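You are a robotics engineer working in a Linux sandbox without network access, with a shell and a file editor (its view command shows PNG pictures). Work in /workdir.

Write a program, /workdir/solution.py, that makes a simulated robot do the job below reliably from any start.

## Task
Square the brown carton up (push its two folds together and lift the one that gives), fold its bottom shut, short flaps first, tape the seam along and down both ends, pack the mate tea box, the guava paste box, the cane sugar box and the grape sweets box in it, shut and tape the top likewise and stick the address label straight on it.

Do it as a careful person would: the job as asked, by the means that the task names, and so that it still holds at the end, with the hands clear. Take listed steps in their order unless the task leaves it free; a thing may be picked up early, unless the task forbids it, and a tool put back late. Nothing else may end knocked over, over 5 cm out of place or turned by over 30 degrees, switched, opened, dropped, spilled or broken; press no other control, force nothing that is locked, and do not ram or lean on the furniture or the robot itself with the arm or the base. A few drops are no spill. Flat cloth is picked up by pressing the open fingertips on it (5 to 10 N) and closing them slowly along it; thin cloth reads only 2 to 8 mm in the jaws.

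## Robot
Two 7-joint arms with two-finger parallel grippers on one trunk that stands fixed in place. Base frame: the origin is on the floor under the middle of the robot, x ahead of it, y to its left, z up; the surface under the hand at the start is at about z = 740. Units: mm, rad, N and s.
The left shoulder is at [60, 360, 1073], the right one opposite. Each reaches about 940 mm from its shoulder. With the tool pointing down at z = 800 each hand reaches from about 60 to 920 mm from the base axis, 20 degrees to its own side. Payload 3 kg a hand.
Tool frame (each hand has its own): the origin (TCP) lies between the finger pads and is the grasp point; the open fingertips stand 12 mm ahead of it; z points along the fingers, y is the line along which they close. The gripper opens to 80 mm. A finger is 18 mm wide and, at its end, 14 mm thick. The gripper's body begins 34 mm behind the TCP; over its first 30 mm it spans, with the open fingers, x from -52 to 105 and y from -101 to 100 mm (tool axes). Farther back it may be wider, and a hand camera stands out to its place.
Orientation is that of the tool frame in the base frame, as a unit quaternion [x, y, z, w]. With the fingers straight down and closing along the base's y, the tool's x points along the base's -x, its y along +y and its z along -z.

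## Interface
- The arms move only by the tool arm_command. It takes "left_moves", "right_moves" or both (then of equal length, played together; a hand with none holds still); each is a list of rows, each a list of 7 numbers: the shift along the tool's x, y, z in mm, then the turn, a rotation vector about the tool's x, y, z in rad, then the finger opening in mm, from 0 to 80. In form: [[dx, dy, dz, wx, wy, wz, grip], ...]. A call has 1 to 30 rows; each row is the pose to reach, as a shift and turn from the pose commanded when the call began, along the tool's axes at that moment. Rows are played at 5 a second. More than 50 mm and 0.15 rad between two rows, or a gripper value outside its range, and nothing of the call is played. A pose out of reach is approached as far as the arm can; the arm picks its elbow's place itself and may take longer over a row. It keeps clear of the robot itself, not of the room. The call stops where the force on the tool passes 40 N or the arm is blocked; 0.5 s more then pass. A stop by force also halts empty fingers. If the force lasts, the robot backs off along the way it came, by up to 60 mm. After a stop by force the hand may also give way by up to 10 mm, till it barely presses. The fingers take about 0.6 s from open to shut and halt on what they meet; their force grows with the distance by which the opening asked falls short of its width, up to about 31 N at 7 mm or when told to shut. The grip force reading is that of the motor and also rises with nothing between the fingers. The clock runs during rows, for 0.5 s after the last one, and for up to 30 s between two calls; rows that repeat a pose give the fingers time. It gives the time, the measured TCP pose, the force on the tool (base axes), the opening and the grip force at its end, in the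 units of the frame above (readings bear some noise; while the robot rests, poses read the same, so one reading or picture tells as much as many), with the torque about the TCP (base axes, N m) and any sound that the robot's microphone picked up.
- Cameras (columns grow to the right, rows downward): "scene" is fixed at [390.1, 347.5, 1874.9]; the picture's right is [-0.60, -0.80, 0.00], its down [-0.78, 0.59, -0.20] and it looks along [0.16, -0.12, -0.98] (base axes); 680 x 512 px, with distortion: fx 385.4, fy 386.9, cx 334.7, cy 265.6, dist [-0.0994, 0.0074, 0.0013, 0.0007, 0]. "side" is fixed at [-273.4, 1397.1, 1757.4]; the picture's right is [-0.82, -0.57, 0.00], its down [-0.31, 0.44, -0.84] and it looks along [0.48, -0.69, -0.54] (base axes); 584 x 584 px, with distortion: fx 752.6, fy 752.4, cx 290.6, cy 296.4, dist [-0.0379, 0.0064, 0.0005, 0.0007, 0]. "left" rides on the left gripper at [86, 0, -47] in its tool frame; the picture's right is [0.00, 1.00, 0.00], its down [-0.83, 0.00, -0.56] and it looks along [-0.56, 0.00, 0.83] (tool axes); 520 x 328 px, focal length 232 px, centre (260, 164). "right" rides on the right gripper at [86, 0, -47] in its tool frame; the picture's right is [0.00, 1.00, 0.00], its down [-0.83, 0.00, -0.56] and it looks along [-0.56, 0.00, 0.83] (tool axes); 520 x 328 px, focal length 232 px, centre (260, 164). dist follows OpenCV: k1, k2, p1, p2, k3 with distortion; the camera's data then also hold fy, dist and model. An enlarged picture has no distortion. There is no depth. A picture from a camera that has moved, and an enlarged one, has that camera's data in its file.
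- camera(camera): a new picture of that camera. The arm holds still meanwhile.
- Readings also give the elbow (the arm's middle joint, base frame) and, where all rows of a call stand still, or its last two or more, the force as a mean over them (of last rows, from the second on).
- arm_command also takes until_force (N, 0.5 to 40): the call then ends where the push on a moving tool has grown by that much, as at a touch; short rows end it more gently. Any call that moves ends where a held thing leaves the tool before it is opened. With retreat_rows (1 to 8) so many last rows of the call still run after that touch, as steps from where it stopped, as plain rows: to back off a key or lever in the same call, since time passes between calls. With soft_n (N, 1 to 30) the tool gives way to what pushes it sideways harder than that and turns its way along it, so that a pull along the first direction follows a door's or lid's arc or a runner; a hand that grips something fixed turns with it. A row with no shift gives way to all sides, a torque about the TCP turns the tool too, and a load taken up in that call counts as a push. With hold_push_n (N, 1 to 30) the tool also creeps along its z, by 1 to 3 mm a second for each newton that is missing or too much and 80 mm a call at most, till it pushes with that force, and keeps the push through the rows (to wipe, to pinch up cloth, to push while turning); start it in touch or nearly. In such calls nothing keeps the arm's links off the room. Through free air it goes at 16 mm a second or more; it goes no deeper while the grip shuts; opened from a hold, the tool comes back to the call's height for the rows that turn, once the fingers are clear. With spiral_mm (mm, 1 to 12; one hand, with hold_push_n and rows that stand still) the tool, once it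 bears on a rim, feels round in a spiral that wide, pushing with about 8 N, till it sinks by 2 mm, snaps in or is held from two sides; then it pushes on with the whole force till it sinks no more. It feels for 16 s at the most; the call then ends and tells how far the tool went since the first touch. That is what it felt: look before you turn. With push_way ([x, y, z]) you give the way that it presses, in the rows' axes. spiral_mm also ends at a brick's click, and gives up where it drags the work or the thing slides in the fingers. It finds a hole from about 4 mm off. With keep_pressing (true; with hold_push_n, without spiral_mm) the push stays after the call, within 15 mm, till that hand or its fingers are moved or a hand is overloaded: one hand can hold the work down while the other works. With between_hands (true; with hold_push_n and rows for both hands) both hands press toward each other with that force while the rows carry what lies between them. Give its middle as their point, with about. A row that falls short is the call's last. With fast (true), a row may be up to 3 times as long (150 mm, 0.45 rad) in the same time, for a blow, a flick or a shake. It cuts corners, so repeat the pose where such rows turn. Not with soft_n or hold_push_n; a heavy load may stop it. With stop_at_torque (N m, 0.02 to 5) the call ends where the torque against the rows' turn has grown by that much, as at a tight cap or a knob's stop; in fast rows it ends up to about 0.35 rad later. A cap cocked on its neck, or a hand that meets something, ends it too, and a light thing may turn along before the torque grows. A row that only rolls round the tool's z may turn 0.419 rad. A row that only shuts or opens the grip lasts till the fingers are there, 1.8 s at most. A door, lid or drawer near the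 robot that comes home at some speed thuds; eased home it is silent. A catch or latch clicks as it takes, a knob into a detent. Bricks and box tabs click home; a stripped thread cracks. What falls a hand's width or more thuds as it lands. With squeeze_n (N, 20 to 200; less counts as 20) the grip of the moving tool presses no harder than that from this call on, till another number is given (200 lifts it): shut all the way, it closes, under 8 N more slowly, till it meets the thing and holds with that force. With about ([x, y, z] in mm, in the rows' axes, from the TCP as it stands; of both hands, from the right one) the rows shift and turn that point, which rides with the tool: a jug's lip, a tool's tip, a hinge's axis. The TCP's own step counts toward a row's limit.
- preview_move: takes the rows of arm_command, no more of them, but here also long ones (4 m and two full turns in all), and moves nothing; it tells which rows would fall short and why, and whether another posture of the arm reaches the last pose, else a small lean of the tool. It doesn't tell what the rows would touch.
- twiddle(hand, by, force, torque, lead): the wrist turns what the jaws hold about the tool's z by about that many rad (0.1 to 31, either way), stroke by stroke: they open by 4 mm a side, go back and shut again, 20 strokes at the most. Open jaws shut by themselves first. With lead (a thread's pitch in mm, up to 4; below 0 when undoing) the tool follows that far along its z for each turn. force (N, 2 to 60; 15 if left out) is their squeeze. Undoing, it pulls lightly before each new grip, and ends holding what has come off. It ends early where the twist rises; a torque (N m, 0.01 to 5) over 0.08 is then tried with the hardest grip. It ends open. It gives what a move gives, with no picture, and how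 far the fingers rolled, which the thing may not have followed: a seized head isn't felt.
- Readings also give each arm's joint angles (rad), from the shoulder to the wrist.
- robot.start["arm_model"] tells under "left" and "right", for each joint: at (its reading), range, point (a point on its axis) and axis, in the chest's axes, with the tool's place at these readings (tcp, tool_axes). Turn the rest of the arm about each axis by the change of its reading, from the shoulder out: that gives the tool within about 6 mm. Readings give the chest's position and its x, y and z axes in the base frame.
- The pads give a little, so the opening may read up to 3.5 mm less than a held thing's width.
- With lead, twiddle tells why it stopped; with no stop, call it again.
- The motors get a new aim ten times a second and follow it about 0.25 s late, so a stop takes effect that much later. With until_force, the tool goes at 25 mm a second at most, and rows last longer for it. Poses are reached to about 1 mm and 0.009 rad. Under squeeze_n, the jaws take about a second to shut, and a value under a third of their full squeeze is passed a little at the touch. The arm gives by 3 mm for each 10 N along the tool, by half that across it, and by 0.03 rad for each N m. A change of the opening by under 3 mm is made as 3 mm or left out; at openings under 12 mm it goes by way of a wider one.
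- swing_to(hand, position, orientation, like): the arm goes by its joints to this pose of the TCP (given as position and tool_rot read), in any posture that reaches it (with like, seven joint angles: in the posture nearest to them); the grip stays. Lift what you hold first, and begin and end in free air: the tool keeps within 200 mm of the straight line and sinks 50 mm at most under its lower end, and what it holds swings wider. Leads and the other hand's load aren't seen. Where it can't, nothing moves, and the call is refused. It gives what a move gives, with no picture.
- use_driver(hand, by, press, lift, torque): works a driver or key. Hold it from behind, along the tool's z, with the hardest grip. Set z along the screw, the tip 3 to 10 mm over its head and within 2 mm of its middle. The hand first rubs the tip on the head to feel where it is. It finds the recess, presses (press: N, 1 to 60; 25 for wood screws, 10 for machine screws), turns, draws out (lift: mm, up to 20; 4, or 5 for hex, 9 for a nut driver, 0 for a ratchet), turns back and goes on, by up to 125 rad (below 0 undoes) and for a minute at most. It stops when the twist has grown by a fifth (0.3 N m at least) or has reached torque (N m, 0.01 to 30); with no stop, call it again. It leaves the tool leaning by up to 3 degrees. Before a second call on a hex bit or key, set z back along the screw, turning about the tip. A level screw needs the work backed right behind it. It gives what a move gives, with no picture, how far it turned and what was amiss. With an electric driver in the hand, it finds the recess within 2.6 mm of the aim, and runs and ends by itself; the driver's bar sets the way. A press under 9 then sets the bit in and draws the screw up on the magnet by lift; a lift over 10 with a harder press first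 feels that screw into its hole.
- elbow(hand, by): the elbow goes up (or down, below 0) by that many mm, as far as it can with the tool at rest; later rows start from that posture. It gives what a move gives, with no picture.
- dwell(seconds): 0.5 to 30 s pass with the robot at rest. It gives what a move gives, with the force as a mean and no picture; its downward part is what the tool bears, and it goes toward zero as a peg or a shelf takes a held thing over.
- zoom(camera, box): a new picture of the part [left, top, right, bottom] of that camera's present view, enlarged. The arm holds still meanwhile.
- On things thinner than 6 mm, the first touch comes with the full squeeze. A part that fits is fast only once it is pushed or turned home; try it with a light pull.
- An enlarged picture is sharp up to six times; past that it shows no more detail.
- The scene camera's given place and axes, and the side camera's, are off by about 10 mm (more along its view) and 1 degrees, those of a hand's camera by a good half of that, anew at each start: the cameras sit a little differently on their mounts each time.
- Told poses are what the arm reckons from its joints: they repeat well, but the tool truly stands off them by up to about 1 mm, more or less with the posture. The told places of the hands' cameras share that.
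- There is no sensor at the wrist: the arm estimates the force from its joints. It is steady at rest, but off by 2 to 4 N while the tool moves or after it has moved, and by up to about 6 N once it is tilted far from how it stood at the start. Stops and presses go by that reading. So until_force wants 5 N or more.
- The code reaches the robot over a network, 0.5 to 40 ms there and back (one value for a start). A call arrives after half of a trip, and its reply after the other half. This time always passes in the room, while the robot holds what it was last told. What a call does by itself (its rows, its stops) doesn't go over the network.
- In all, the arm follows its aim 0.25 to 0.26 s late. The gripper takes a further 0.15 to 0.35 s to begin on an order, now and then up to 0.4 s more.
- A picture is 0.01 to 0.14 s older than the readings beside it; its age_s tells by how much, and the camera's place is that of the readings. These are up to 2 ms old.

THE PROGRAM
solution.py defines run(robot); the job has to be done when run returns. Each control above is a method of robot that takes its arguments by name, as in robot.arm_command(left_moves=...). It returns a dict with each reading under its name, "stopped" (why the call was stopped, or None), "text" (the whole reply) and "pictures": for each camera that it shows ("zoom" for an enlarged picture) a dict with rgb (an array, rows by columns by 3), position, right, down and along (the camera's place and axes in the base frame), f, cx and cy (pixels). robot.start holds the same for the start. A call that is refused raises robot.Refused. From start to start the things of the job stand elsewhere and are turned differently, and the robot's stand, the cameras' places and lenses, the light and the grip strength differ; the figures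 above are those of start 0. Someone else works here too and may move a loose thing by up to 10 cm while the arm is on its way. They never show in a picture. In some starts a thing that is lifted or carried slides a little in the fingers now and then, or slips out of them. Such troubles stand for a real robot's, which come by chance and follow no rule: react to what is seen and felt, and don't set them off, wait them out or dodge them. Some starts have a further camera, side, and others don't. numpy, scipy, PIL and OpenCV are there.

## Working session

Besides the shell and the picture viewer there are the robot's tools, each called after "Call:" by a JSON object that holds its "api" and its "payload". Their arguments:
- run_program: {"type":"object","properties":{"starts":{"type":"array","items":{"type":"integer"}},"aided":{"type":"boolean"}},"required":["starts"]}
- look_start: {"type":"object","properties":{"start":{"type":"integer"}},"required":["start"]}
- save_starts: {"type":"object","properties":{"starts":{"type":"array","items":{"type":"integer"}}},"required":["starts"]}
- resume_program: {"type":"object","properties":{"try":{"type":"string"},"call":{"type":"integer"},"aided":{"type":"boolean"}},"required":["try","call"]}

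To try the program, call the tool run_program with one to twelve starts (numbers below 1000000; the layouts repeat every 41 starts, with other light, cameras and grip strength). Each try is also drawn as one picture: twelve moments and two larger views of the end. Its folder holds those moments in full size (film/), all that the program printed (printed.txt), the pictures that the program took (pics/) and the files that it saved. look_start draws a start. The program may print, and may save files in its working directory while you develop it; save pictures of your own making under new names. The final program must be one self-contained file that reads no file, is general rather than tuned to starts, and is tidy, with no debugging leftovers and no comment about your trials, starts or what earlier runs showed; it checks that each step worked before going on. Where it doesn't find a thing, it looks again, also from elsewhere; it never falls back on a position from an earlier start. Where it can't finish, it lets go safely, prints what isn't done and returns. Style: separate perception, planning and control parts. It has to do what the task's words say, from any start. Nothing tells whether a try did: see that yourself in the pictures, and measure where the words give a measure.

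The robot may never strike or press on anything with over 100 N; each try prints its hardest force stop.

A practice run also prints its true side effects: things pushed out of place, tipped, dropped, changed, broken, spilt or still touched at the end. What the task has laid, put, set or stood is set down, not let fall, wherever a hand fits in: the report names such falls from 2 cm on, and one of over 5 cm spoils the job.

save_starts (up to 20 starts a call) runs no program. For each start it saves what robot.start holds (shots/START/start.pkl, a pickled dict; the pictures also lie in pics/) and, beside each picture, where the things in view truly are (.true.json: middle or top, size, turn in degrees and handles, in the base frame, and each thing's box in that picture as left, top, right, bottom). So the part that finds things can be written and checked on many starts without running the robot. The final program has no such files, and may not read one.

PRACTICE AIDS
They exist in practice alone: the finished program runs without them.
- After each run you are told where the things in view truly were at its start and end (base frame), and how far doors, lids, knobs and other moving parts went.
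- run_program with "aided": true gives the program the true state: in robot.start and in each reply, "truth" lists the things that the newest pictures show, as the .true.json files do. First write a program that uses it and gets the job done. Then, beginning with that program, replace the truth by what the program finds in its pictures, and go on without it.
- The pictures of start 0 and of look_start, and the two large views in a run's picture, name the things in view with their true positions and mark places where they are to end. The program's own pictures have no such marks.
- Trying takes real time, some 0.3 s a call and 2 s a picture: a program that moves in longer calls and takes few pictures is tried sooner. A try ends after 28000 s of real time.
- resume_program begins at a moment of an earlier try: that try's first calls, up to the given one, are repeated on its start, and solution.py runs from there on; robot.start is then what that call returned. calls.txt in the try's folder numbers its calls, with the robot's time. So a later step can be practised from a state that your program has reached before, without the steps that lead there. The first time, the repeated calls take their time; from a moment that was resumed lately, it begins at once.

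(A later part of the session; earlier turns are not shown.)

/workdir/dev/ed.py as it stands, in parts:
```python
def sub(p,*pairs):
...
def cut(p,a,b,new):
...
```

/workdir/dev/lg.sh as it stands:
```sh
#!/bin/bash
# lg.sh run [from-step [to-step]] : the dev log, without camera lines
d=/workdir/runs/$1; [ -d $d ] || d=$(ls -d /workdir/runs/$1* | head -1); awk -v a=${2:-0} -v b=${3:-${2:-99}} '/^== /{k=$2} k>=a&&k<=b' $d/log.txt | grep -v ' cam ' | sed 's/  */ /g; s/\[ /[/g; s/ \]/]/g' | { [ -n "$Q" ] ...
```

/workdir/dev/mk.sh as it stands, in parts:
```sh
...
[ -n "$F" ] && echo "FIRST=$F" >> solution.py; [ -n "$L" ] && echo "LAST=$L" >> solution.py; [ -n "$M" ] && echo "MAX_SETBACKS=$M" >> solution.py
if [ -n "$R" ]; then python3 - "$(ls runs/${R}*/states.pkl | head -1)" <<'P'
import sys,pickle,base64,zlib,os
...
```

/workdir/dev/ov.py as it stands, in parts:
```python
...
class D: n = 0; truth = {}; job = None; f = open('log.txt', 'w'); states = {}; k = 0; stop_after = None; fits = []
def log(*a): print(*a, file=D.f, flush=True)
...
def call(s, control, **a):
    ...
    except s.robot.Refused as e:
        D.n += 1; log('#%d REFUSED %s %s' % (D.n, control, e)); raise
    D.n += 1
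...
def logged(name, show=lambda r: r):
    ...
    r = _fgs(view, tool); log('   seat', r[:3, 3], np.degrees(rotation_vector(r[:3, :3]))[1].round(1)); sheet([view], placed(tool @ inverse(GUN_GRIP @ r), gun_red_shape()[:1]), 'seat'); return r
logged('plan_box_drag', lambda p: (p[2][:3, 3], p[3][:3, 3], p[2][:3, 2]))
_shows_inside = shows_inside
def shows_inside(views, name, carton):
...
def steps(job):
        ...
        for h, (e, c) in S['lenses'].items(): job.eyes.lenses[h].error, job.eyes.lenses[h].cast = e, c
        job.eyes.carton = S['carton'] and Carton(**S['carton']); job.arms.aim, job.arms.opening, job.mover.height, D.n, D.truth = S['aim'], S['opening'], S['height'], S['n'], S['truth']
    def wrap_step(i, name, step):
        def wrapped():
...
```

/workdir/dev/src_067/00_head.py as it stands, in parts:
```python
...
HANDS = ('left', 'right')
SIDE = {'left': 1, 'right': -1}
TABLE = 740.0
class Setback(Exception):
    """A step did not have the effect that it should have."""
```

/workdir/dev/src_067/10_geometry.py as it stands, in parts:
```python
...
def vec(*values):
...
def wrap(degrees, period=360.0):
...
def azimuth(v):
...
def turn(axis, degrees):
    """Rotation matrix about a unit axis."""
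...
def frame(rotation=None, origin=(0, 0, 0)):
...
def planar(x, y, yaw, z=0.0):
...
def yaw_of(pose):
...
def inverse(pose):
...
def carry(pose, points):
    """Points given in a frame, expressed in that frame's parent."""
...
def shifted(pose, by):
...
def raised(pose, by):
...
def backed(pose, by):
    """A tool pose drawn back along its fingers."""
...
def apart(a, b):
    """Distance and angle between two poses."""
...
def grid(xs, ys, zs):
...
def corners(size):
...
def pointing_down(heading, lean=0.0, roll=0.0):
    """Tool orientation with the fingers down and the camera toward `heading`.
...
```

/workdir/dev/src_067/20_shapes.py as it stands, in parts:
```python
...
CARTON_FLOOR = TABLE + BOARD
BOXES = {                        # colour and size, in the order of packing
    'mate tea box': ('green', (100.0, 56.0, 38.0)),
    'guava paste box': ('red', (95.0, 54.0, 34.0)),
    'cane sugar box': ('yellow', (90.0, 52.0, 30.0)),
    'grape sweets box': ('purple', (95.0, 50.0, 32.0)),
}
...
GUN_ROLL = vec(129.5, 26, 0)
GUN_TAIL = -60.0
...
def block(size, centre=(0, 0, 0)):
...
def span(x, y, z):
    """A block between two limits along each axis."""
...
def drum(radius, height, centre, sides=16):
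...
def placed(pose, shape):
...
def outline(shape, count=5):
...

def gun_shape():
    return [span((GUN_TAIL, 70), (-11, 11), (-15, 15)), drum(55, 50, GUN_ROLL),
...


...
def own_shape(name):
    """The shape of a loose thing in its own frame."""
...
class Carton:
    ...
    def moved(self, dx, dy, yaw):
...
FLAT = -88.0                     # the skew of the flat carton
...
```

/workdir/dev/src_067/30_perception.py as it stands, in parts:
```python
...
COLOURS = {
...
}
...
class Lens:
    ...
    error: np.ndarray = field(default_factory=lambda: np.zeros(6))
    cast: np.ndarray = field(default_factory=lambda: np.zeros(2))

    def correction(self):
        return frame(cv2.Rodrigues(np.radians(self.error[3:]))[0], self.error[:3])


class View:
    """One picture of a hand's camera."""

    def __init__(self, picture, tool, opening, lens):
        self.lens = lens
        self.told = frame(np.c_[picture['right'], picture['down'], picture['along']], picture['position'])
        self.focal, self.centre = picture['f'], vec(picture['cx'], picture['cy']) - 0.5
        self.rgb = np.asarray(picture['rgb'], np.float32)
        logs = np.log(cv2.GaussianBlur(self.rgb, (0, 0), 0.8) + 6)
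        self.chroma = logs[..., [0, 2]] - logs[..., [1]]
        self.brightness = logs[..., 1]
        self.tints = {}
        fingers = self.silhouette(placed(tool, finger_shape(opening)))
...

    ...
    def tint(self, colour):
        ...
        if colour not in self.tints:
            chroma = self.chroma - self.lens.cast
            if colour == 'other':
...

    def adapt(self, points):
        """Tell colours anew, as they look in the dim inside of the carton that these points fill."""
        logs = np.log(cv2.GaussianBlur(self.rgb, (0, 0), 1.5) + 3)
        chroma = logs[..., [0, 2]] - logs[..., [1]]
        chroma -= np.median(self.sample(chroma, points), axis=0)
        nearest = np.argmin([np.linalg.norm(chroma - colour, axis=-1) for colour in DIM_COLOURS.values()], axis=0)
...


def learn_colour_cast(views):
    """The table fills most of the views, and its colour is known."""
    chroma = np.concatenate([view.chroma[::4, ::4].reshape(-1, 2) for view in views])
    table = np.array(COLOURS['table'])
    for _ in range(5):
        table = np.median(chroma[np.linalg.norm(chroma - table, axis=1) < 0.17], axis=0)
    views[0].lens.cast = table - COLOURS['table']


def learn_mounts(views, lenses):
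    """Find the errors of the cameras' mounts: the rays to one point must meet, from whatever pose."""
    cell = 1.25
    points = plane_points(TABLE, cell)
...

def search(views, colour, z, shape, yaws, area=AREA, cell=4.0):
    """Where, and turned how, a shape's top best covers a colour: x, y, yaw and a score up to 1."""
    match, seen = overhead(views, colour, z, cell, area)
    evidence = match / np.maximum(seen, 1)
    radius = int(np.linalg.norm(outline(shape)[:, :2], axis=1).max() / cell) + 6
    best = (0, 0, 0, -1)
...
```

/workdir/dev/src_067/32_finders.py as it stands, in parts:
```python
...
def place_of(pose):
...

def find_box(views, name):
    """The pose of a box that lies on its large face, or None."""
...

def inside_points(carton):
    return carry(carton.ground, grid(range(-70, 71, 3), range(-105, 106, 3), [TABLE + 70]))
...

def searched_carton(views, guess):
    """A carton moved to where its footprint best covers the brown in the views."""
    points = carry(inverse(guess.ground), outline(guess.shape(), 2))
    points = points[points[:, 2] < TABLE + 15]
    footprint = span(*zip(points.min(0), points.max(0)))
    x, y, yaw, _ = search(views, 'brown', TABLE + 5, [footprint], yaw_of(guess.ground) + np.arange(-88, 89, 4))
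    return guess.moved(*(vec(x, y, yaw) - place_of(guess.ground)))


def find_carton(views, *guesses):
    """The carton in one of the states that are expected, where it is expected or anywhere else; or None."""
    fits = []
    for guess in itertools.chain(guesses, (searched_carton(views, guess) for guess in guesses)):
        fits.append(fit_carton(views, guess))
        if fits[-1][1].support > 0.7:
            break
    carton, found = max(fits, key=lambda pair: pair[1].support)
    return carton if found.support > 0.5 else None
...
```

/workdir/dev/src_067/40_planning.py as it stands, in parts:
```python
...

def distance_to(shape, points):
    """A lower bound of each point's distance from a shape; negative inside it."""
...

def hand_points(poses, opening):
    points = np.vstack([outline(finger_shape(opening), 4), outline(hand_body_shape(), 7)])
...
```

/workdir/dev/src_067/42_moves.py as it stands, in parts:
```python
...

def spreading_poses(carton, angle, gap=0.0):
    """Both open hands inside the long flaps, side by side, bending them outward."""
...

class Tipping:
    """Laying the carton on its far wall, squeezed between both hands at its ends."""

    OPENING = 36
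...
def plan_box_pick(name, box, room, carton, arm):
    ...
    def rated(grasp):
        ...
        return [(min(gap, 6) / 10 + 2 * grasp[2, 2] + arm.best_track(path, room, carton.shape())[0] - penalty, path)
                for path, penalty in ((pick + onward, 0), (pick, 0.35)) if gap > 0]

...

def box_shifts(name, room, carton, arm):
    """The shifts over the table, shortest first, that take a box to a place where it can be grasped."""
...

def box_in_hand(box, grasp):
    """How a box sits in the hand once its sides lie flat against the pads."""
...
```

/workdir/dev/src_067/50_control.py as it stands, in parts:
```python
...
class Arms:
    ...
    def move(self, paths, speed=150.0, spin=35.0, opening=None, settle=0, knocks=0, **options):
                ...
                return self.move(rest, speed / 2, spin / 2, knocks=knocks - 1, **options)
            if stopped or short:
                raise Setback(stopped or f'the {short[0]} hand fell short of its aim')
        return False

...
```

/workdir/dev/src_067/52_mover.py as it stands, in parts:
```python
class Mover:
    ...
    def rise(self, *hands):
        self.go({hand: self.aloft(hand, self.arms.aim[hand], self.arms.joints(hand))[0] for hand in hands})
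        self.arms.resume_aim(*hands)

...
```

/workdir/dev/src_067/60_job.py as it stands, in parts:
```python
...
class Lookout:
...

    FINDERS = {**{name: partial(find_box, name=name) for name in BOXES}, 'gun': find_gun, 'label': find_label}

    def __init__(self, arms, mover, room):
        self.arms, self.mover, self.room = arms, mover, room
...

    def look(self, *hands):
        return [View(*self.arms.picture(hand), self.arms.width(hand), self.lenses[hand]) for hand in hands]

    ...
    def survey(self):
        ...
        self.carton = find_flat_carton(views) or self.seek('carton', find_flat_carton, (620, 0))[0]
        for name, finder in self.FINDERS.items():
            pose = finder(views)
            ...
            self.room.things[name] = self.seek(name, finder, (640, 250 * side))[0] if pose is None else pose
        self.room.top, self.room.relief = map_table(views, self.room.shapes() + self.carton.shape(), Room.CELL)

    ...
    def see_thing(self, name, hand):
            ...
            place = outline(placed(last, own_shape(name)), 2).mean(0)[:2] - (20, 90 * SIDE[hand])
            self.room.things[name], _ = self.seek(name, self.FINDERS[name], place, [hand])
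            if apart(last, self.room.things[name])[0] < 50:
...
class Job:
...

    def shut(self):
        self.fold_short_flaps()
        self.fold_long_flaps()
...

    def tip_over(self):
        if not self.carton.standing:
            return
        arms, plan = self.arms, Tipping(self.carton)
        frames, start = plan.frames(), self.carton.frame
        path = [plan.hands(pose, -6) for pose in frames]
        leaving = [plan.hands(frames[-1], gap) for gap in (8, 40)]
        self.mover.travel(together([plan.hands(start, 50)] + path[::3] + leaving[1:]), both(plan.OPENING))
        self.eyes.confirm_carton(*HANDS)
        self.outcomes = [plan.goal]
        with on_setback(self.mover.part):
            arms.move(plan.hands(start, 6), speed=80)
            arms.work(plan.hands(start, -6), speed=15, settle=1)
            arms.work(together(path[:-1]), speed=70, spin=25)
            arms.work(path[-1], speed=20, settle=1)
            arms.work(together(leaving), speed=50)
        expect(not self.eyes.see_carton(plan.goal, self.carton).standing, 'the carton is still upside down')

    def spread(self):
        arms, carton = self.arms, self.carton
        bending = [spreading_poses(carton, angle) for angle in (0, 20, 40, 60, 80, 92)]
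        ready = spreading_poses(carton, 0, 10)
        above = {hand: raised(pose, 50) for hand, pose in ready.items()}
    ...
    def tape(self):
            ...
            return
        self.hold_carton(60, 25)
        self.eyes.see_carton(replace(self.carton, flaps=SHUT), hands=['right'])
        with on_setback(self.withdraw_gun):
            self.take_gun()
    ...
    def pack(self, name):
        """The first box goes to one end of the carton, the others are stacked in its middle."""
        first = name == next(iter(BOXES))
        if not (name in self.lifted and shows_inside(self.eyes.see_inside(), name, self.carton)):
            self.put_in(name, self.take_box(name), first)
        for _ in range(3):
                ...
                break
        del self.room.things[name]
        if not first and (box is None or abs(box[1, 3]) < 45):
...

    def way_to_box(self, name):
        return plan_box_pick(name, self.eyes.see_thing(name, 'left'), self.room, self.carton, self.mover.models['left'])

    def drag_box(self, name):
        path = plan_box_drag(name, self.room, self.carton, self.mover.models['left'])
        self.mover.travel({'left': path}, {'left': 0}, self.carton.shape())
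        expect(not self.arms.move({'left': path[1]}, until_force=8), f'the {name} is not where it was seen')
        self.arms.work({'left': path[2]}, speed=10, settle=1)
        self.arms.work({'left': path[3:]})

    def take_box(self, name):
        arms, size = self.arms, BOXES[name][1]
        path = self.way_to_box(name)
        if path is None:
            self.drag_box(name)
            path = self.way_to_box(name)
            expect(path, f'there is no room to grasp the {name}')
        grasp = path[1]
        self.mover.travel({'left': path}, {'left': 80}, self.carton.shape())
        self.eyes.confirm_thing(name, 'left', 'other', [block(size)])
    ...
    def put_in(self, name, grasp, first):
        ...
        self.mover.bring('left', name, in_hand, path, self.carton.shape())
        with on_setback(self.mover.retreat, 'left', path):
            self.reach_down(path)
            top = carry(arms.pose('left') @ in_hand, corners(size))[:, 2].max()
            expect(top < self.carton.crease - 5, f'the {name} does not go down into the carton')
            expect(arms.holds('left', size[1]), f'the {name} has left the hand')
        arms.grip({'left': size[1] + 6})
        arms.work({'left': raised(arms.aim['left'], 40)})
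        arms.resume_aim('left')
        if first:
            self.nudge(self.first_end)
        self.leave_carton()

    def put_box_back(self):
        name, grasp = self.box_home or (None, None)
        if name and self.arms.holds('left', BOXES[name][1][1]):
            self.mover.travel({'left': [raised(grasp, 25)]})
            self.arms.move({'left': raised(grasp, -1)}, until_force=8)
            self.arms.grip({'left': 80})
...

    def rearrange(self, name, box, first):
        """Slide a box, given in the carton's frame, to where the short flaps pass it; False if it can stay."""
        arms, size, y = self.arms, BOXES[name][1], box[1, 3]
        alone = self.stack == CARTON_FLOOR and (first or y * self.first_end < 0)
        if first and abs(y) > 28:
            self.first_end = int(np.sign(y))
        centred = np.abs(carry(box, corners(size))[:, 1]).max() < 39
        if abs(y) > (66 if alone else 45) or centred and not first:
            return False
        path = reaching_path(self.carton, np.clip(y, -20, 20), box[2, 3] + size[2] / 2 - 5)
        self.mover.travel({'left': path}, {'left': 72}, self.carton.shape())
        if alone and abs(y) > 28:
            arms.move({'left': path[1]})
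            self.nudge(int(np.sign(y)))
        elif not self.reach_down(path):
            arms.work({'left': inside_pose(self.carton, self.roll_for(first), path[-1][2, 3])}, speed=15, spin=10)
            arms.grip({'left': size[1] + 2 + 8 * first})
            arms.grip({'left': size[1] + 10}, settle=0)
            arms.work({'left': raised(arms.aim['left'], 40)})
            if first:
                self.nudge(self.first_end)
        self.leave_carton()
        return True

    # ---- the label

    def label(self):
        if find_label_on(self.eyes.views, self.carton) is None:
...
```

```bash
cd /workdir; cat dev/ed.py; cat > /tmp/e.py <<'E'
exec(open('dev/ed.py').read())
P='30_perception.py'; F='32_finders.py'
sub(P,'''    cast: np.ndarray = field(default_factory=lambda: np.zeros(2))

    def correction(self):
        return frame(cv2.Rodrigues(np.radians(self.error[3:]))[0], self.error[:3])
''','''    cast: np.ndarray = field(default_factory=lambda: np.zeros(2))

    def correction(self):
        return frame(cv2.Rodrigues(np.radians(self.error[3:]))[0], self.error[:3])

    def balanced(self, logs):
        """The logarithms of colours without the cast; what is overexposed stays white."""
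        gains = np.insert(self.cast, 1, 0).astype(np.float32)
        return np.minimum(logs - gains, np.float32(np.log(261)) - gains.max())


def chroma_of(logs):
    return logs[..., [0, 2]] - logs[..., [1]]
''')
sub(P,'''        logs = np.log(cv2.GaussianBlur(self.rgb, (0, 0), 0.8) + 6)
        self.chroma = logs[..., [0, 2]] - logs[..., [1]]
        self.brightness = logs[..., 1]
''','''        self.logs = np.log(cv2.GaussianBlur(self.rgb, (0, 0), 0.8) + 6)
        self.chroma, self.brightness = chroma_of(self.logs), self.logs[..., 1]
''')
sub(P,'chroma = self.chroma - self.lens.cast','chroma = chroma_of(self.lens.balanced(self.logs))')
sub(P,'''        logs = np.log(cv2.GaussianBlur(self.rgb, (0, 0), 1.5) + 3)
        chroma = logs[..., [0, 2]] - logs[..., [1]]
''','''        chroma = chroma_of(np.log(cv2.GaussianBlur(self.rgb, (0, 0), 1.5) + 3))
''')
cut(P,'def learn_colour_cast','def learn_mounts','''def learn_colour_cast(views):
    """The table is the bluest large thing before the robot, and its colour is known."""
    points = plane_points(TABLE, 5, vec((450, 800), (-550, 550)))
    chroma = np.vstack([view.sample(view.chroma, points)[view.sample(view.clear, points) > 0.99] for view in views])
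    blueness = chroma @ (-1, 1)
    table = np.median(chroma[blueness > np.percentile(blueness, 70)], axis=0)
    for _ in range(5):
        table = np.median(chroma[np.linalg.norm(chroma - table, axis=1) < 0.15], axis=0)
    views[0].lens.cast = table - COLOURS['table']


''')
sub(P,'''def search(views, colour, z, shape, yaws, area=AREA, cell=4.0):
    """Where, and turned how, a shape's top best covers a colour: x, y, yaw and a score up to 1."""
    match, seen = overhead(views, colour, z, cell, area)
    evidence = match / np.maximum(seen, 1)
''','''def search(views, colour, z, shape, yaws, area=AREA, ignored=(), cell=4.0):
    """Where, and turned how, a shape's top best covers a colour: x, y, yaw and a score up to 1."""
    match, seen = overhead(views, colour, z, cell, area)
    evidence = match / np.maximum(seen, 1)
    evidence[distance_to(ignored, plane_points(z, cell, area).reshape(-1, 3)).reshape(match.shape) < 0] = 0
''')
cut(F,'def find_box(views','def inside_points','''def find_box(views, name, gun):
    """The pose of a box that rests on the table on any of its faces, or None. The gun is as red as one of them."""
    colour, size = BOXES[name]
    ignored = placed(gun, [span((GUN_TAIL - 20, 200), (-35, 35), (-100, 100)), drum(65, 200, GUN_ROLL)])
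    best, support = None, 0.45
    for rest in (np.eye(3), turn(X, 90), turn(Y, 90)):
        extent = np.abs(rest) @ size
        guess = search(views, colour, TABLE + extent[2], [block(extent)], range(0, 180, 6), ignored=ignored)
        pose, found = locate(views, 'other', [block(extent)], TABLE + extent[2] / 2, guess)
        if guess[3] > 0.25 and found.support > support:
            best, support = pose @ frame(rest), found.support + 0.1
    return best


''')
cut(F,'def searched_carton','def find_carton','''def searched_carton(views, guess):
    """A carton moved to where its footprint, and then its silhouettes, best cover the brown in the views."""
    def cover(shift):
        shape = guess.moved(*shift).shape()
        return sum(np.sum(view.silhouette(shape) * view.clear * (view.tint('brown') - 0.5)) for view in views)

    points = carry(inverse(guess.ground), outline(guess.shape(), 2))
    points = points[points[:, 2] < TABLE + 15]
    footprint = span(*zip(points.min(0), points.max(0)))
    found = search(views, 'brown', TABLE + 5, [footprint], yaw_of(guess.ground) + np.arange(-88, 89, 4))
    shift = max(found[:3] - place_of(guess.ground), np.zeros(3), key=cover)
    for step in (32, 32, 16, 16, 8, 8, 4) if guess.skew != FLAT else ():
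        shift = max(shift + grid((-step, 0, step), (-step, 0, step), (-step / 2, 0, step / 2)), key=cover)
    return guess.moved(*shift)


''')
# distance_to belongs with the shapes
s=open('src/40_planning.py').read(); a=s.index('def distance_to'); b=s.index('def hand_points'); body=s[a:b]
open('src/40_planning.py','w').write(s[:a]+s[b:])
sub('20_shapes.py','def gun_shape():',body+'def gun_shape():')
sub('00_head.py','''    """A step did not have the effect that it should have."""
''','''    """A step did not have the effect that it should have."""


class Shortfall(Setback):
    """An arm could not go all the way."""
''')
sub('50_control.py','''            if stopped or short:
                raise Setback(stopped or f'the {short[0]} hand fell short of its aim')
''','''            if stopped or short:
                raise Setback(stopped) if stopped else Shortfall(f'the {short[0]} hand fell short of its aim')
''')
sub('52_mover.py','''        self.go({hand: self.aloft(hand, self.arms.aim[hand], self.arms.joints(hand))[0] for hand in hands})
''','''        with suppress(Shortfall):
            self.go({hand: self.aloft(hand, self.arms.aim[hand], self.arms.joints(hand))[0] for hand in hands})
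''')
M='42_moves.py'
sub(M,'(pick, 0.35))','(pick, 0.8))')
cut(M,'def box_shifts','def box_in_hand','''def lies_flat(box):
    return abs(box[2, 2]) > 0.9


def height_of(name, box):
    return np.abs(box[2, :3]) @ BOXES[name][1]


def box_shifts(name, room, carton, arm):
    """The shifts over the table, shortest first, that take a box to a place where it can be grasped."""
    box = room.things[name]
    rim = outline(placed(box, own_shape(name)), 8)
    flat = box if lies_flat(box) else planar(*box[:2, 3], azimuth(box[:3, 2]) + 90, TABLE + BOXES[name][1][2] / 2)
    for shift in sorted(grid(range(-160, 161, 20), range(-160, 161, 20), [0]), key=np.linalg.norm)[1:]:
        gaps = [room.clearance(rim + share * shift, [name], carton.shape()) for share in np.linspace(0, 1, 9)]
        goal = shifted(flat, shift)
        if (min(gaps) > min(gaps[0] - 1, 4) and room.on_table(rim + 1.2 * shift).all()
                and max(picking_gap(name, grasp, room, carton) for grasp in box_grasps(name, goal)) > 15
                and plan_box_pick(name, goal, room, carton, arm)):
            yield shift


def box_pushes(name, room, carton, arm):
    """Ways in which fingertips can make a box fit to be grasped: the normal of the face touched, and their points.

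    A box that stands on a narrow face is tipped over, if there is room for that; else it is dragged by its top.
    """
    box, thickness = room.things[name], BOXES[name][1][2]
    height = height_of(name, box)
    top = box[:3, 3] + height / 2 * Z
    for ahead in () if lies_flat(box) else sorted((box[:3, 2], -box[:3, 2]), key=lambda way: way @ (top - (600, 350, 0))):
        edge, axis = top - height * Z + thickness / 2 * ahead, np.cross(Z, ahead)
        fallen = (outline(placed(box, own_shape(name)), 8) - edge) @ turn(axis, 90).T + edge
        if room.clearance(fallen, [name], carton.shape()) > 3 and room.on_table(fallen).all():
            arc = [edge + turn(axis, angle) @ ((height - 9) * Z - thickness * ahead) for angle in range(0, 61, 15)]
            yield -ahead, [arc[0] - 8 * ahead] + arc
    for shift in itertools.islice(box_shifts(name, room, carton, arm), 3):
        yield Z, [top + 4 * Z, top - 2 * Z, top - 2 * Z + shift]


def plan_box_push(name, room, carton, arm):
    """The way of the shut hand for the first push that it has room and reach for."""
    for normal, points in box_pushes(name, room, carton, arm):
        for lean, heading in itertools.product((0, -15, 15, -30, 30, 45), range(0, 360, 30)):
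            poses = [touching(pointing_down(heading, lean), point, normal, 0) for point in points]
            path = [raised(poses[0], 45), *poses, raised(poses[-1], 50)]
            swept = hand_points(densified([raised(poses[0], 120)] + path, 40), 0)
            if (room.clearance(swept, [name], carton.shape()) > 6 and (normal @ Z or lean == 0)
                    and arm.best_track(path, room, carton.shape())[0] > 0):
                return path
    raise Setback(f'there is no way to get at the {name}')


''')
sub(M,'''class Tipping:
    """Laying the carton on its far wall, squeezed between both hands at its ends."""
''','''class Tipping:
    """Laying the carton on its far wall, or sliding it, squeezed between both hands at its ends."""
''')
J='60_job.py'
sub(J,'''    FINDERS = {**{name: partial(find_box, name=name) for name in BOXES}, 'gun': find_gun, 'label': find_label}

''','')
sub(J,'''    def look(self, *hands):
''','''    def finder(self, name):
        if name in BOXES:
            return partial(find_box, name=name, gun=self.room.things['gun'])
        return find_gun if name == 'gun' else find_label

    def look(self, *hands):
''')
cut(J,'''        for name, finder in self.FINDERS.items():''','''        self.room.top,''','''        for name in ('gun', 'label', *BOXES):
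            pose, hand = self.finder(name)(views), 'left' if name in BOXES else 'right'
            if pose is None:
                pose, _ = self.seek(name, self.finder(name), (640, 280 * SIDE[hand]), [hand])
            self.room.things[name] = pose
''')
sub(J,'self.FINDERS[name]','self.finder(name)')
cut(J,'    def way_to_box','''        grasp = path[1]
''','''    def way_to_box(self, name):
        """A box that has fallen on its side, or lies where the hand has no room, is pushed first."""
        arms, room, arm = self.arms, self.room, self.mover.models['left']
        for _ in range(4):
            box = self.eyes.see_thing(name, 'left')
            path = lies_flat(box) and plan_box_pick(name, box, room, self.carton, arm)
            if path:
                return path
            path = plan_box_push(name, room, self.carton, arm)
            self.mover.travel({'left': path}, {'left': 0}, self.carton.shape())
            expect(not arms.move({'left': path[1]}, until_force=8), f'the {name} is not where it was seen')
            arms.work({'left': path[2]}, speed=10, settle=1)
            arms.work({'left': path[3:]})
        raise Setback(f'there is no room to grasp the {name}')

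    def take_box(self, name):
        arms, size = self.arms, BOXES[name][1]
        path = self.way_to_box(name)
''')
cut(J,'''        with on_setback(self.mover.retreat, 'left', path):
            self.reach_down(path)''','    def put_box_back','''        with on_setback(self.mover.retreat, 'left', path):
            self.reach_down(path)
            top = carry(arms.pose('left') @ in_hand, corners(size))[:, 2].max()
            expect(top < self.carton.crease - 5, f'the {name} does not go down into the carton')
            expect(arms.holds('left', size[1]), f'the {name} has left the hand')
        self.let_box_go(name, first)

    def let_box_go(self, name, first):
        arms = self.arms
        arms.grip({'left': BOXES[name][1][1] + 6})
        arms.work({'left': raised(arms.aim['left'], 40)})
        arms.resume_aim('left')
        if first:
            self.nudge(self.first_end)
        self.leave_carton()

''')
cut(J,'    def rearrange','    # ---- the label','''    def rearrange(self, name, box, first):
        """Shift a box, given in the carton's frame, to where the short flaps pass it; False if it stays."""
        arms, size, y = self.arms, BOXES[name][1], box[1, 3]
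        alone = self.stack == CARTON_FLOOR and (first or y * self.first_end < 0)
        if first and abs(y) > 28:
            self.first_end = int(np.sign(y))
        centred = np.abs(carry(box, corners(size))[:, 1]).max() < 39
        aside, askew = alone and abs(y) > 28, abs(wrap(yaw_of(box), 180)) > 30
        if abs(y) > (66 if alone else 45) or centred and not first or askew and not aside:
            return False
        path = reaching_path(self.carton, np.clip(y, -20, 20), box[2, 3] + size[2] / 2 - 5)
        self.mover.travel({'left': path}, {'left': 76}, self.carton.shape())
        with on_setback(self.mover.retreat, 'left', path):
            if aside:
                arms.move({'left': path[1]})
                self.nudge(int(np.sign(y)))
            elif not self.reach_down(path):
                arms.grip_gently('left', size[1])
                in_hand = box_in_hand(self.carton.ground @ box, arms.aim['left'])
                path = packing_path(self.carton, name, in_hand, self.roll_for(first), self.stack)
                arms.work({'left': [raised(arms.aim['left'], 12), raised(path[-1], 12)]}, speed=20, spin=12)
                arms.move({'left': path[-1]}, speed=10, until_force=6)
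                self.let_box_go(name, first)
        self.leave_carton()
        return True

''')
sub(J,'''    def shut(self):
''','''    def straighten(self):
        """Slide the standing carton back to its spot, if it has been pushed away from there."""
        distance, angle = apart(self.carton.ground, planar(*self.spot))
        if distance < 45 and angle < 10:
            return
        plan, start = Tipping(self.carton), self.carton.frame
        goal = self.carton.moved(*(self.spot - place_of(self.carton.ground))[:2],
                                 wrap(self.spot[2] - yaw_of(self.carton.ground)))
        self.carry_between_hands(plan, [start, goal.frame], goal)

    def shut(self):
        self.straighten()
''')
cut(J,'    def tip_over','    def spread','''    def tip_over(self):
        if self.carton.standing:
            plan = Tipping(self.carton)
            self.carry_between_hands(plan, plan.frames(), plan.goal)
            expect(not self.carton.standing, 'the carton is still upside down')

    def carry_between_hands(self, plan, frames, goal):
        arms, start = self.arms, self.carton.frame
        path = [plan.hands(pose, -6) for pose in frames]
        leaving = [plan.hands(frames[-1], gap) for gap in (8, 40)]
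        self.mover.travel(together([plan.hands(start, 50)] + path[::3] + leaving[1:]), both(plan.OPENING))
        self.eyes.confirm_carton(*HANDS)
        self.outcomes = [goal]
        with on_setback(self.mover.part):
            arms.move(plan.hands(start, 6), speed=80)
            arms.work(plan.hands(start, -6), speed=15, settle=1)
            arms.work(together(path[:-1]), speed=70, spin=25)
            arms.work(path[-1], speed=20, spin=10, settle=1)
            arms.work(together(leaving), speed=50)
        self.eyes.see_carton(goal, self.carton)

''')
sub(J,'''        first = name == next(iter(BOXES))
        if not (''','''        first = name == next(iter(BOXES))
        self.straighten()
        if not (''')
E
python3 /tmp/e.py && dev/mk.sh && python3 dev/t30.py | grep -E "start(11|1|26|36) " 
```

```text
def sub(p,*pairs):
    p='/workdir/src/'+p if '/' not in p else p
    s=open(p).read()
    for a,b in zip(pairs[::2],pairs[1::2]):
        assert a in s,(p,a)
        s=s.replace(a,b)
    open(p,'w').write(s)
def cut(p,a,b,new):
    p='/workdir/src/'+p if '/' not in p else p
    s=open(p).read(); i=s.index(a); j=s.index(b,i) if b else len(s)
    open(p,'w').write(s[:i]+new+s[j:])
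built 2284
runs/060_start1  l cast [ 2. -4.] mode [ 42. -50.] r cast [11. -8.] mode [10. -8.]
runs/060_start26  l cast [ 8. -8.] mode [ 48. -54.] r cast [ 3. -4.] mode [ 2. -4.]
runs/060_start36  l cast [-1.  3.] mode [-2.  2.] r cast [-2.  5.] mode [-2.  4.]
runs/062_start1  l cast [ 2. -4.] mode [ 42. -50.] r cast [11. -8.] mode [10. -8.]
runs/062_start26  l cast [ 8. -8.] mode [ 48. -54.] r cast [ 3. -4.] mode [ 2. -4.]
runs/063_start26  l cast [ 8. -8.] mode [ 48. -54.] r cast [ 3. -4.] mode [ 2. -4.]
runs/063_start36  l cast [-1.  3.] mode [-2.  2.] r cast [-2.  5.] mode [-2.  4.]
runs/067_start11  l cast [-1.  2.] mode [-2.  2.] r cast [-22.  16.] mode [-22.  16.]
```

```bash
cd /workdir; cat > /tmp/e.py <<'E'
exec(open('dev/ed.py').read())
sub('60_job.py','''            return
        self.hold_carton(60, 25)
''','''            return
        self.straighten()
        self.hold_carton(60, 25)
''')
sub('dev/ov.py',"logged('plan_box_drag', lambda p: (p[2][:3, 3], p[3][:3, 3], p[2][:3, 2]))","logged('plan_box_push', lambda p: (p[2][:3, 3], p[-2][:3, 3], p[2][:3, 2]))\nlogged('find_box', lambda r: r if r is None else (r[:3, 3], r[2, :3]))")
sub('dev/ov.py',"""job.eyes.carton = S['carton'] and Carton(**S['carton']); job.arms.aim, job.arms.opening, job.mover.height, D.n, D.truth = S['aim'], S['opening'], S['height'], S['n'], S['truth']
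""","""job.eyes.carton = S['carton'] and Carton(**S['carton']); job.mover.height, D.n, D.truth = S['height'], S['n'], S['truth']
        if 'MID' in globals(): D.n = MID; job.lifted |= set(list(BOXES)[:max(first - 8, 0)]); job.take_stock()
        else: job.arms.aim, job.arms.opening = S['aim'], S['opening']
""")
sub('dev/mk.sh','if [ -n "$R" ]','[ -n "$C" ] && echo "MID=$C" >> solution.py\nif [ -n "$R" ]')
E
python3 /tmp/e.py; grep -n -A6 "left the tool" runs/067_start2/log.txt | cut -c1-110; grep -A6 "left the tool" runs/067_start15/log.txt | tail -7| cut -c1-110; grep -n "plan_box_drag\|drag_box" dev/*.py dev/*.sh | head; C=1 M=4 L=11 R=067_start2/ K=11 dev/mk.sh ov.py
```

```text
363:   SETBACK the held thing left the tool
364-#341 525s stand_back/call2 L[ 630  116 1031] F[-1.6 -0.7  1. ] w49 | C[653   7 802] y-90 t90 w90 bb=90 bt=
365-#342 527s rise/call2 L[ 630  116 1132] F[-0.9 -2.1  0. ] w49 | C[653   7 802] y-90 t90 w90 bb=90 bt=-54 fb
366-#343 528s stand_back/call2 R[ 557 -353 1170] F[-2.4 -0.4 -0.3] w80 | C[653   7 802] y-90 t90 w90 bb=90 bt=
367-#346 530s travel/call2 L[ 558  197 1130] F[-1.7 -0.9  0.9] w80 R[ 557 -184 1130] F[-2.5 -0.5 -0.2] w80 | C
368-#347 cam left
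369-#348 cam right
   SETBACK the held thing left the tool
#405 582s stand_back/call2 L[ 592   41 1043] F[-1.   0.7 -0.7] w47 | C[647 -27 804] y-95 t90 w91 bb=90 bt=-53 
#406 583s rise/call2 L[ 593   40 1131] F[-0.7  0.5  0.5] w47 | C[647 -27 804] y-95 t90 w91 bb=90 bt=-53 fb=90 
#407 585s stand_back/call2 R[ 551 -380 1170] F[ 0.9  0.5 -0.7] w80 | C[647 -27 804] y-95 t90 w91 bb=90 bt=-53 
#410 588s travel/call2 L[ 551  171 1130] F[0.  1.5 0.4] w80 R[ 551 -209 1130] F[ 0.6 -0.2 -0.1] w80 | C[647 -2
#411 cam left
#412 cam right
dev/fake.py:73:_pbd=plan_box_drag
dev/fake.py:74:def plan_box_drag(name,room,*a):
built 2428ls: cannot access 'runs/067_start2/*/states.pkl': No such file or directory
Traceback (most recent call last):
  File "<stdin>", line 2, in <module>
FileNotFoundError: [Errno 2] No such file or directory: ''
```

```bash
cd /workdir; sed -i 's#ls runs/${R}\*/states.pkl#ls runs/${R}/states.pkl#' dev/mk.sh; sed -i 's/plan_box_drag/plan_box_push/g' dev/fake.py; C=343 M=4 L=11 R=067_start2 K=11 dev/mk.sh ov.py; sed -n '340,346p' runs/067_start2/calls.txt | cut -c1-120
```

```text
resume 067_start2 call 326
built 2429
340 526.7 s arm_command
341 528.2 s arm_command
342 528.3 s preview_move
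343 528.4 s preview_move
344 530.4 s arm_command
345 530.5 s camera
346 530.5 s camera
```

Call:
{"api": "resume_program", "payload": {"try": "067_start2", "call": 343, "aided": true}}

```text
start 2: the program ran to its end; ended at 620 s after 76 calls; force stops 1, the hardest at 40 N; side effects: none; picture: runs/071_start2/film.png
truly, at the start (base frame, mm): brown carton middle [546.0, 50.0, 742.0], turned -70.0 degrees; mate tea box middle [521.0, 257.0, 759.0], turned 76.0 degrees; brown carton inside top [495.0, 32.0, 818.0], turned -70.0 degrees; guava paste box middle [468.0, 381.0, 757.0], turned 89.0 degrees; cane sugar box middle [662.0, 257.0, 755.0], turned 26.0 degrees; grape sweets box middle [792.0, 287.0, 756.0], turned 25.0 degrees; address label middle [655.0, -551.0, 815.0], turned -111.0 degrees; brown carton right wall middle [610.0, -123.0, 744.0], turned to 2.0 degrees (shut 90.0, open 0.0); brown carton back wall middle [598.0, -90.0, 751.0], turned to 178.0 degrees (shut 90.0, open 0.0); brown carton right top flap middle [699.0, -90.0, 744.0], turned to -0.0 degrees (shut 90.0, open 0.0); brown carton back top flap middle [691.0, -56.0, 751.0], turned to 0.0 degrees (shut 90.0, open 0.0); brown carton right bottom flap middle [521.0, -156.0, 744.0], turned to -0.0 degrees (shut 90.0, open 0.0); brown carton back bottom flap middle [505.0, -124.0, 751.0], turned to 0.0 degrees (shut 90.0, open 0.0); red tape gun middle [672.0, -363.0, 769.0], turned 14.0 degrees; table football ball middle [609.0, 420.0, 763.0], turned -143.0 degrees; brown carton left wall middle [534.0, 83.0, 748.0], turned to 2.0 degrees (shut 90.0, open 0.0)
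truly, at the end (base frame, mm): brown carton middle [653.0, 7.0, 802.0], turned -91.0 degrees; mate tea box middle [566.0, -68.0, 766.0], turned 175.0 degrees; brown carton inside top [576.0, 8.0, 748.0], turned -91.0 degrees; guava paste box middle [568.0, 14.0, 761.0], turned 180.0 degrees; cane sugar box middle [567.0, 6.0, 793.0], turned 180.0 degrees; grape sweets box middle [792.0, 287.0, 756.0], turned 25.0 degrees; address label middle [655.0, -551.0, 815.0], turned -111.0 degrees; label feeder middle [680.0, -560.0, 777.0], turned -111.0 degrees; table football ball middle [609.0, 420.0, 763.0], turned -143.0 degrees; small wooden dish middle [609.0, 426.0, 754.0], turned -57.0 degrees
truly, parts that move: brown carton right wall turns from 90 (shut) to 0 (open) degrees: 2 at the start, 2 to 135 on the way, 89.6 at the end; brown carton back wall turns from 90 (shut) to 0 (open) degrees: 178 at the start, 45 to 178 on the way, 90.4 at the end; brown carton right top flap turns from 90 (shut) to 0 (open) degrees: -0 at the start, -0 to -0 on the way, -0 at the end; brown carton back top flap turns from 90 (shut) to 0 (open) degrees: 0 at the start, -91.9 to 1.4 on the way, -53.6 at the end; brown carton right bottom flap turns from 90 (shut) to 0 (open) degrees: -0 at the start, -0 to 153.6 on the way, 89.9 at the end; brown carton back bottom flap turns from 90 (shut) to 0 (open) degrees: 0 at the start, -2.3 to 90.3 on the way, 90.2 at the end; brown carton left wall turns from 90 (shut) to 0 (open) degrees: 2 at the start, 2 to 135 on the way, 89.6 at the end; brown carton left top flap turns from 90 (shut) to 0 (open) degrees: 0 at the start, 0 to 1.4 on the way, 1.4 at the end
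Done.
```

```bash
cd /workdir; cat > dev/l.sh <<'E'
#!/bin/bash
# compact log: l.sh run a b
/workdir/dev/lg.sh "$@" | sed -E 's/ t90 w9?[0-9]+//; s/ (bb|fb|lb|rb)=[89][0-9]//g; s/\/call2//; s/stopped in row ([0-9]+) \((left|right) hand\): /STOP\1 /; s/the force on the tool changed by as much as was asked.*/touch/; s/; the commanded pose.*//' | grep -v "preview\|sync"
E
chmod +x dev/l.sh; W=300 dev/l.sh 071_start2 | cut -c1-200 | head -60
```

```text
 MOVED cane sugar box [662.0, 257.0, 755.0] [633.0, 213.0, 755.0] -54.0
#346 530s look_from/travel L[557 197 1130] F[-1. -0.9 -0.4] w80 R[558 -183 1130] F[-2.5 -1.1 0.2] w80 | C[653 7 802] y-91 bt=-54 ft=-54 
 carton [577.4 6.8 -0.7] skew -0.3 [-49.6 -53.8 -1.4 2.2] sup 0.81/1088 moved [0.1 -0.1 -0.2] err[1.2 -1.5 0.3] 0.3 | C[653 7 802] y-91 bt=-54 ft=-54
== 11 packing the cane sugar box (after call 348)
#350 REFUSED swing_to it found no way there; nothing moved
#351 532s travel/swing R[520 -500 1130] F[-2.1 -1.3 0.9] w80 | C[653 7 802] y-91 bt=-54 ft=-54 
#352 534s swing/swing swing_to L[576 -55 1130] F[-0.6 -0.7 3.1] w80 | C[653 7 802] y-91 bt=-54 ft=-54 
#354 536s look_from/travel L[577 -55 1130] F[-1. -0.3 2.7] w80 R[558 -353 1130] F[-3. -0.7 0.2] w80 | C[653 7 802] y-91 bt=-54 ft=-54 
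 inside cane sugar box {'green': '0.110', 'red': '0.091', 'yellow': '0.004', 'purple': '0.000'} [('mate', [-10, -75, 766], -4, 0), ('guav', [-10, 10, 763], 1, 4), ('cane', [53, 207, 755], -53, 0)]
 shows False
#358 539s look_from/travel L[622 356 1130] F[-0.9 -0.3 0.4] w80 | C[653 7 802] y-91 bt=-54 ft=-54 
 locate other [634.6 212.4 126.7] score 0.78 sup 1.00/117 cane sugar box err[1.6 -0.6] 0.7
 locate other [636.1 227.7 125.5] score 0.88 sup 0.55/68 cane sugar box err[3.1 14.7] -0.5
 locate other [627.5 241.9 38.8] score 0.82 sup 0.53/61 cane sugar box err[-5.5 28.9] 2.8
 find_box -> (array([634.6, 212.4, 755.]), array([0., 0., 1.]))
#361 540s look_from/travel L[594 312 1130] F[-0.4 0. 0.1] w80 | C[653 7 802] y-91 bt=-54 ft=-54 
 locate other [633.8 212.3 125.5] score 0.80 sup 0.97/122 cane sugar box err[0.8 -0.7] -0.5
 locate other [630.9 220.9 137.7] score 0.88 sup 0.45/58 cane sugar box err[-2.1 7.9] 11.7
 locate other [632.8 227.7 36.8] score 0.82 sup 0.39/45 cane sugar box err[-0.2 14.7] 0.8
 find_box -> (array([633.8, 212.3, 755.]), array([0., 0., 1.]))
#363 546s swing/swing swing_to L[609 216 1130] F[0.3 -2.9 1.] w80 | C[653 7 802] y-91 bt=-54 ft=-54 
#364 548s take_box/travel L[609 215 1130] F[0.4 -3.1 0.8] w80 | C[653 7 802] y-91 bt=-54 ft=-54 
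#365 550s take_box/travel L[638 208 822] F[0.2 -3.1 -0.4] w80 | C[653 7 802] y-91 bt=-54 ft=-54 
 locate other [633.3 211. 126.2] score 0.00 sup 0.70/298 cane sugar box err[0.3 -2.] 0.2
#367 553s pack/take_box L[637 207 767] F[0.3 -2.4 0.1] w80 | C[653 7 802] y-91 bt=-54 ft=-54 
#368 554s grip_gently/grip L[637 207 767] F[0.4 -2.5 0.1] w55 | C[653 7 802] y-91 bt=-54 ft=-54 f0.1
#369 555s grip_gently/grip L[637 207 767] F[0.2 -2. 0.2] w52 | C[653 7 802] y-91 bt=-54 ft=-54 f5.9
#370 557s pack/take_box L[637 208 812] F[-1.4 -2. -1.7] w52 | C[653 7 802] y-91 bt=-54 ft=-54 
#372 562s put_in/bring L[559 7 1012] F[0. 0.3 0.4] w52 | C[653 7 802] y-91 bt=-54 ft=-54 
#373 563s put_in/reach_down L[560 7 923] F[-0.1 0.2 -0.4] w52 | C[653 7 802] y-91 bt=-54 ft=-54 
#374 564s reach_down/raise_elbow elbow L[559 7 922] F[-2.9 -0.5 -0.2] w52 | C[653 7 802] y-91 bt=-54 ft=-54 left hand out of reach, approached as far as the arm can: row 1
#375 569s put_in/reach_down L[559 7 825] F[-0.7 0.3 -0.4] w52 | C[653 7 802] y-91 bt=-54 ft=-54 
#376 572s put_in/reach_down L[559 7 807] F[-0.5 -0.5 2.3] w52 | C[653 7 802] y-91 bt=-54 ft=-54 STOP10 touch
#377 574s let_box_go/grip L[559 7 807] F[-0.7 0.2 2.6] w58 | C[653 7 802] y-91 bt=-54 ft=-54 
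#378 575s put_in/let_box_go L[560 7 848] F[-0.7 0.1 0.5] w58 | C[653 7 802] y-91 bt=-54 ft=-54 
#379 576s let_box_go/leave_carton L[560 7 863] F[-0.9 0.4 -0.1] w58 | C[653 7 802] y-91 bt=-54 ft=-54 
#380 578s travel/rise L[560 9 1130] F[-1.7 -0.9 2.] w58 R[557 -353 1130] F[-2.5 -0.5 -0.9] w80 | C[653 7 802] y-91 bt=-54 ft=-54 
#383 581s look_from/travel L[557 197 1130] F[-1. -1. 0.7] w80 R[557 -183 1131] F[-1.5 -1.9 -0.1] w80 | C[653 7 802] y-91 bt=-54 ft=-54 
 carton [577.6 6.4 -0.6] skew -0.3 [-49.3 -53.7 -1.5 -1.5] sup 0.83/1068 moved [0.2 -0.5 0.1] err[1.4 -1.9 0.3] 0.4 | C[653 7 802] y-91 bt=-54 ft=-54
#388 584s look_from/travel L[578 -56 1130] F[-1. -0.5 1.6] w80 R[558 -354 1130] F[-2.5 0.7 0.1] w80 | C[653 7 802] y-91 bt=-54 ft=-54 
 inside cane sugar box {'green': '0.101', 'red': '0.008', 'yellow': '0.127', 'purple': '0.001'} [('mate', [-11, -74, 766], -4, 0), ('guav', [-10, 11, 763], 1, 4), ('cane', [-12, 2, 794], 1, 4)]
 shows True
 locate yellow and white [566.8 -0.3 8.5] score 0.61 sup 0.44/69 cane sugar box err[0.8 -8.3] 8.5
 find_box_inside -> [-10.7 -6.8 792.6]
#392 586s rearrange/travel L[560 6 1130] F[-1. 0. 0.7] w76 | C[653 7 802] y-91 bt=-54 ft=-54 
#393 588s rearrange/travel L[560 6 1012] F[-1.7 0.8 1.] w76 | C[653 7 802] y-91 bt=-54 ft=-54 
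#394 589s rearrange/reach_down L[559 5 923] F[-1.2 -0.5 1.2] w76 | C[653 7 802] y-91 bt=-54 ft=-54 
#395 590s reach_down/raise_elbow elbow L[559 5 923] F[-0.3 -1.7 1.5] w76 | C[653 7 802] y-91 bt=-54 ft=-54 left hand out of reach, approached as far as the arm can: row 1
#396 595s rearrange/reach_down L[559 -2 823] F[-1.1 -0.4 2.1] w76 | C[653 7 802] y-91 bt=-54 ft=-54 
#397 598s rearrange/reach_down L[559 -2 802] F[-1.3 0.1 2.4] w76 | C[653 7 802] y-91 bt=-54 ft=-54 
#398 599s grip_gently/grip L[559 -2 802] F[-0.9 0.9 1.5] w55 | C[653 7 802] y-91 bt=-54 ft=-54 f0.3
#399 600s grip_gently/grip L[559 -2 802] F[-1.1 0.3 1.7] w54 | C[653 7 802] y-91 bt=-54 ft=-54 f11.0
#400 602s pack/rearrange L[559 5 814] F[-0.8 0.6 0.2] w53 | C[653 7 802] y-91 bt=-54 ft=-54 
#401 604s pack/rearrange L[559 5 803] F[0.7 -0.3 0.9] w52 | C[653 7 802] y-91 bt=-54 ft=-54 
#402 605s let_box_go/grip L[559 5 803] F[-1.3 0.2 2.6] w58 | C[653 7 802] y-91 bt=-54 ft=-54 
#403 607s rearrange/let_box_go L[559 5 843] F[-1. 0.8 1.9] w58 | C[653 7 802] y-91 bt=-54 ft=-54 
#404 608s let_box_go/leave_carton L[559 5 863] F[-1.3 -0.8 1.8] w58 | C[653 7 802] y-91 bt=-54 ft=-54 
#405 609s rearrange/leave_carton L[559 5 863] F[-1.5 -0.7 2.9] w58 | C[653 7 802] y-91 bt=-54 ft=-54 
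#406 611s travel/rise L[560 6 1130] F[-1.4 -1.8 1.5] w58 R[558 -354 1130] F[-2.4 0.9 -0.2] w80 | C[653 7 802] y-91 bt=-54 ft=-54 
#409 614s look_from/travel L[557 196 1130] F[-0.2 -0.4 2.] w80 R[558 -183 1131] F[-1.8 0.4 -0.1] w80 | C[653 7 802] y-91 bt=-54 ft=-54 
```

```bash
cd /workdir; cat > /tmp/e.py <<'E'
exec(open('dev/ed.py').read())
sub('dev/ov.py',"D.n += 1; log('#%d REFUSED","log('#%d REFUSED")
cut('60_job.py',"        if not (name in self.lifted and shows_inside","        del self.room.things[name]","""        fallen_in = name in self.lifted and shows_inside(self.eyes.see_inside(), name, self.carton)
        if not fallen_in:
            self.put_in(name, self.take_box(name), first)
        for _ in range(3):
            self.eyes.see_carton()
            views = self.eyes.see_inside()
            expect(shows_inside(views, name, self.carton), f'the {name} is not in the carton')
            box = find_box_inside(views, name, self.carton, self.stack) if first or fallen_in else None
            if box is None or not self.rearrange(name, box, first):
                break
""")
E
python3 /tmp/e.py
cat > dev/e2.py <<'E'
# ---- experiment: leave boxes on their sides
class I: count = {}; rng = np.random.default_rng(5)
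_put_in = Job.put_in
def put_in(s, name, grasp, first):
    n = I.count[name] = I.count.get(name, 0) + 1
    if n > 1: return _put_in(s, name, grasp, first)
    box = s.room.things[name]; best = None
    for _ in range(300):
        xy = s.carton.frame[:2, 3] + (I.rng.uniform(-60, 140), I.rng.uniform(170, 300)); sg = I.rng.choice([-1, 1])
        yaw = I.rng.uniform(-60, 60)
        R = turn(Z, yaw) @ grasp[:3, :3]; ax = turn(Z, yaw) @ box[:3, 0]
        p = frame(turn(ax, sg * 72) @ R, (*xy, TABLE + 105)); q = frame(R, (*xy, TABLE + 260))
        pts = hand_points([p, raised(p, 80)], 80)
        if min(s.room.clearance(pts, [name], s.carton.shape()), pts[:, 2].min() - TABLE) > 5 and s.room.clearance(np.array([[*xy, TABLE + 15]]), [name], s.carton.shape()) > 55 and s.mover.models['left'].follow([s.arms.aim['left'], raised(s.arms.aim['left'], 200), q, raised(p, 150), p], s.arms.joints('left')) is not None: best = p, q; break
    if best is None: return _put_in(s, name, grasp, first)
    p, q = best
    s.arms.move({'left': [raised(s.arms.aim['left'], 200), q, raised(p, 150), p]}, speed=200, settle=1)
    s.arms.grip({'left': 80}); s.arms.move({'left': backed(p, 40)}); s.arms.move({'left': raised(backed(p, 40), 150)})
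    log('   INJECT', p[:3, 3]); raise Setback('laid on its side')
Job.put_in = put_in
_ts = Job.take_stock
def ts(s):
    _ts(s)
    log('   STOCK', [(k[:4], np.round(carry(inverse(s.carton.ground), D.truth[k]['centre'])).astype(int).tolist(), round(wrap(D.truth[k]['yaw'] - yaw_of(s.carton.ground), 180)), D.truth[k].get('tilt')) for k in BOXES if k in s.lifted and k in D.truth])
Job.take_stock = ts
E
M=12 L=12 R=067_start4 K=9 dev/mk.sh ov.py e2.py; awk '/^== 9/{exit} /REFUSED/{n++} END{print n+0}' runs/067_start4/log.txt
```

```text
resume 067_start4 call 235
built 2454
0
```

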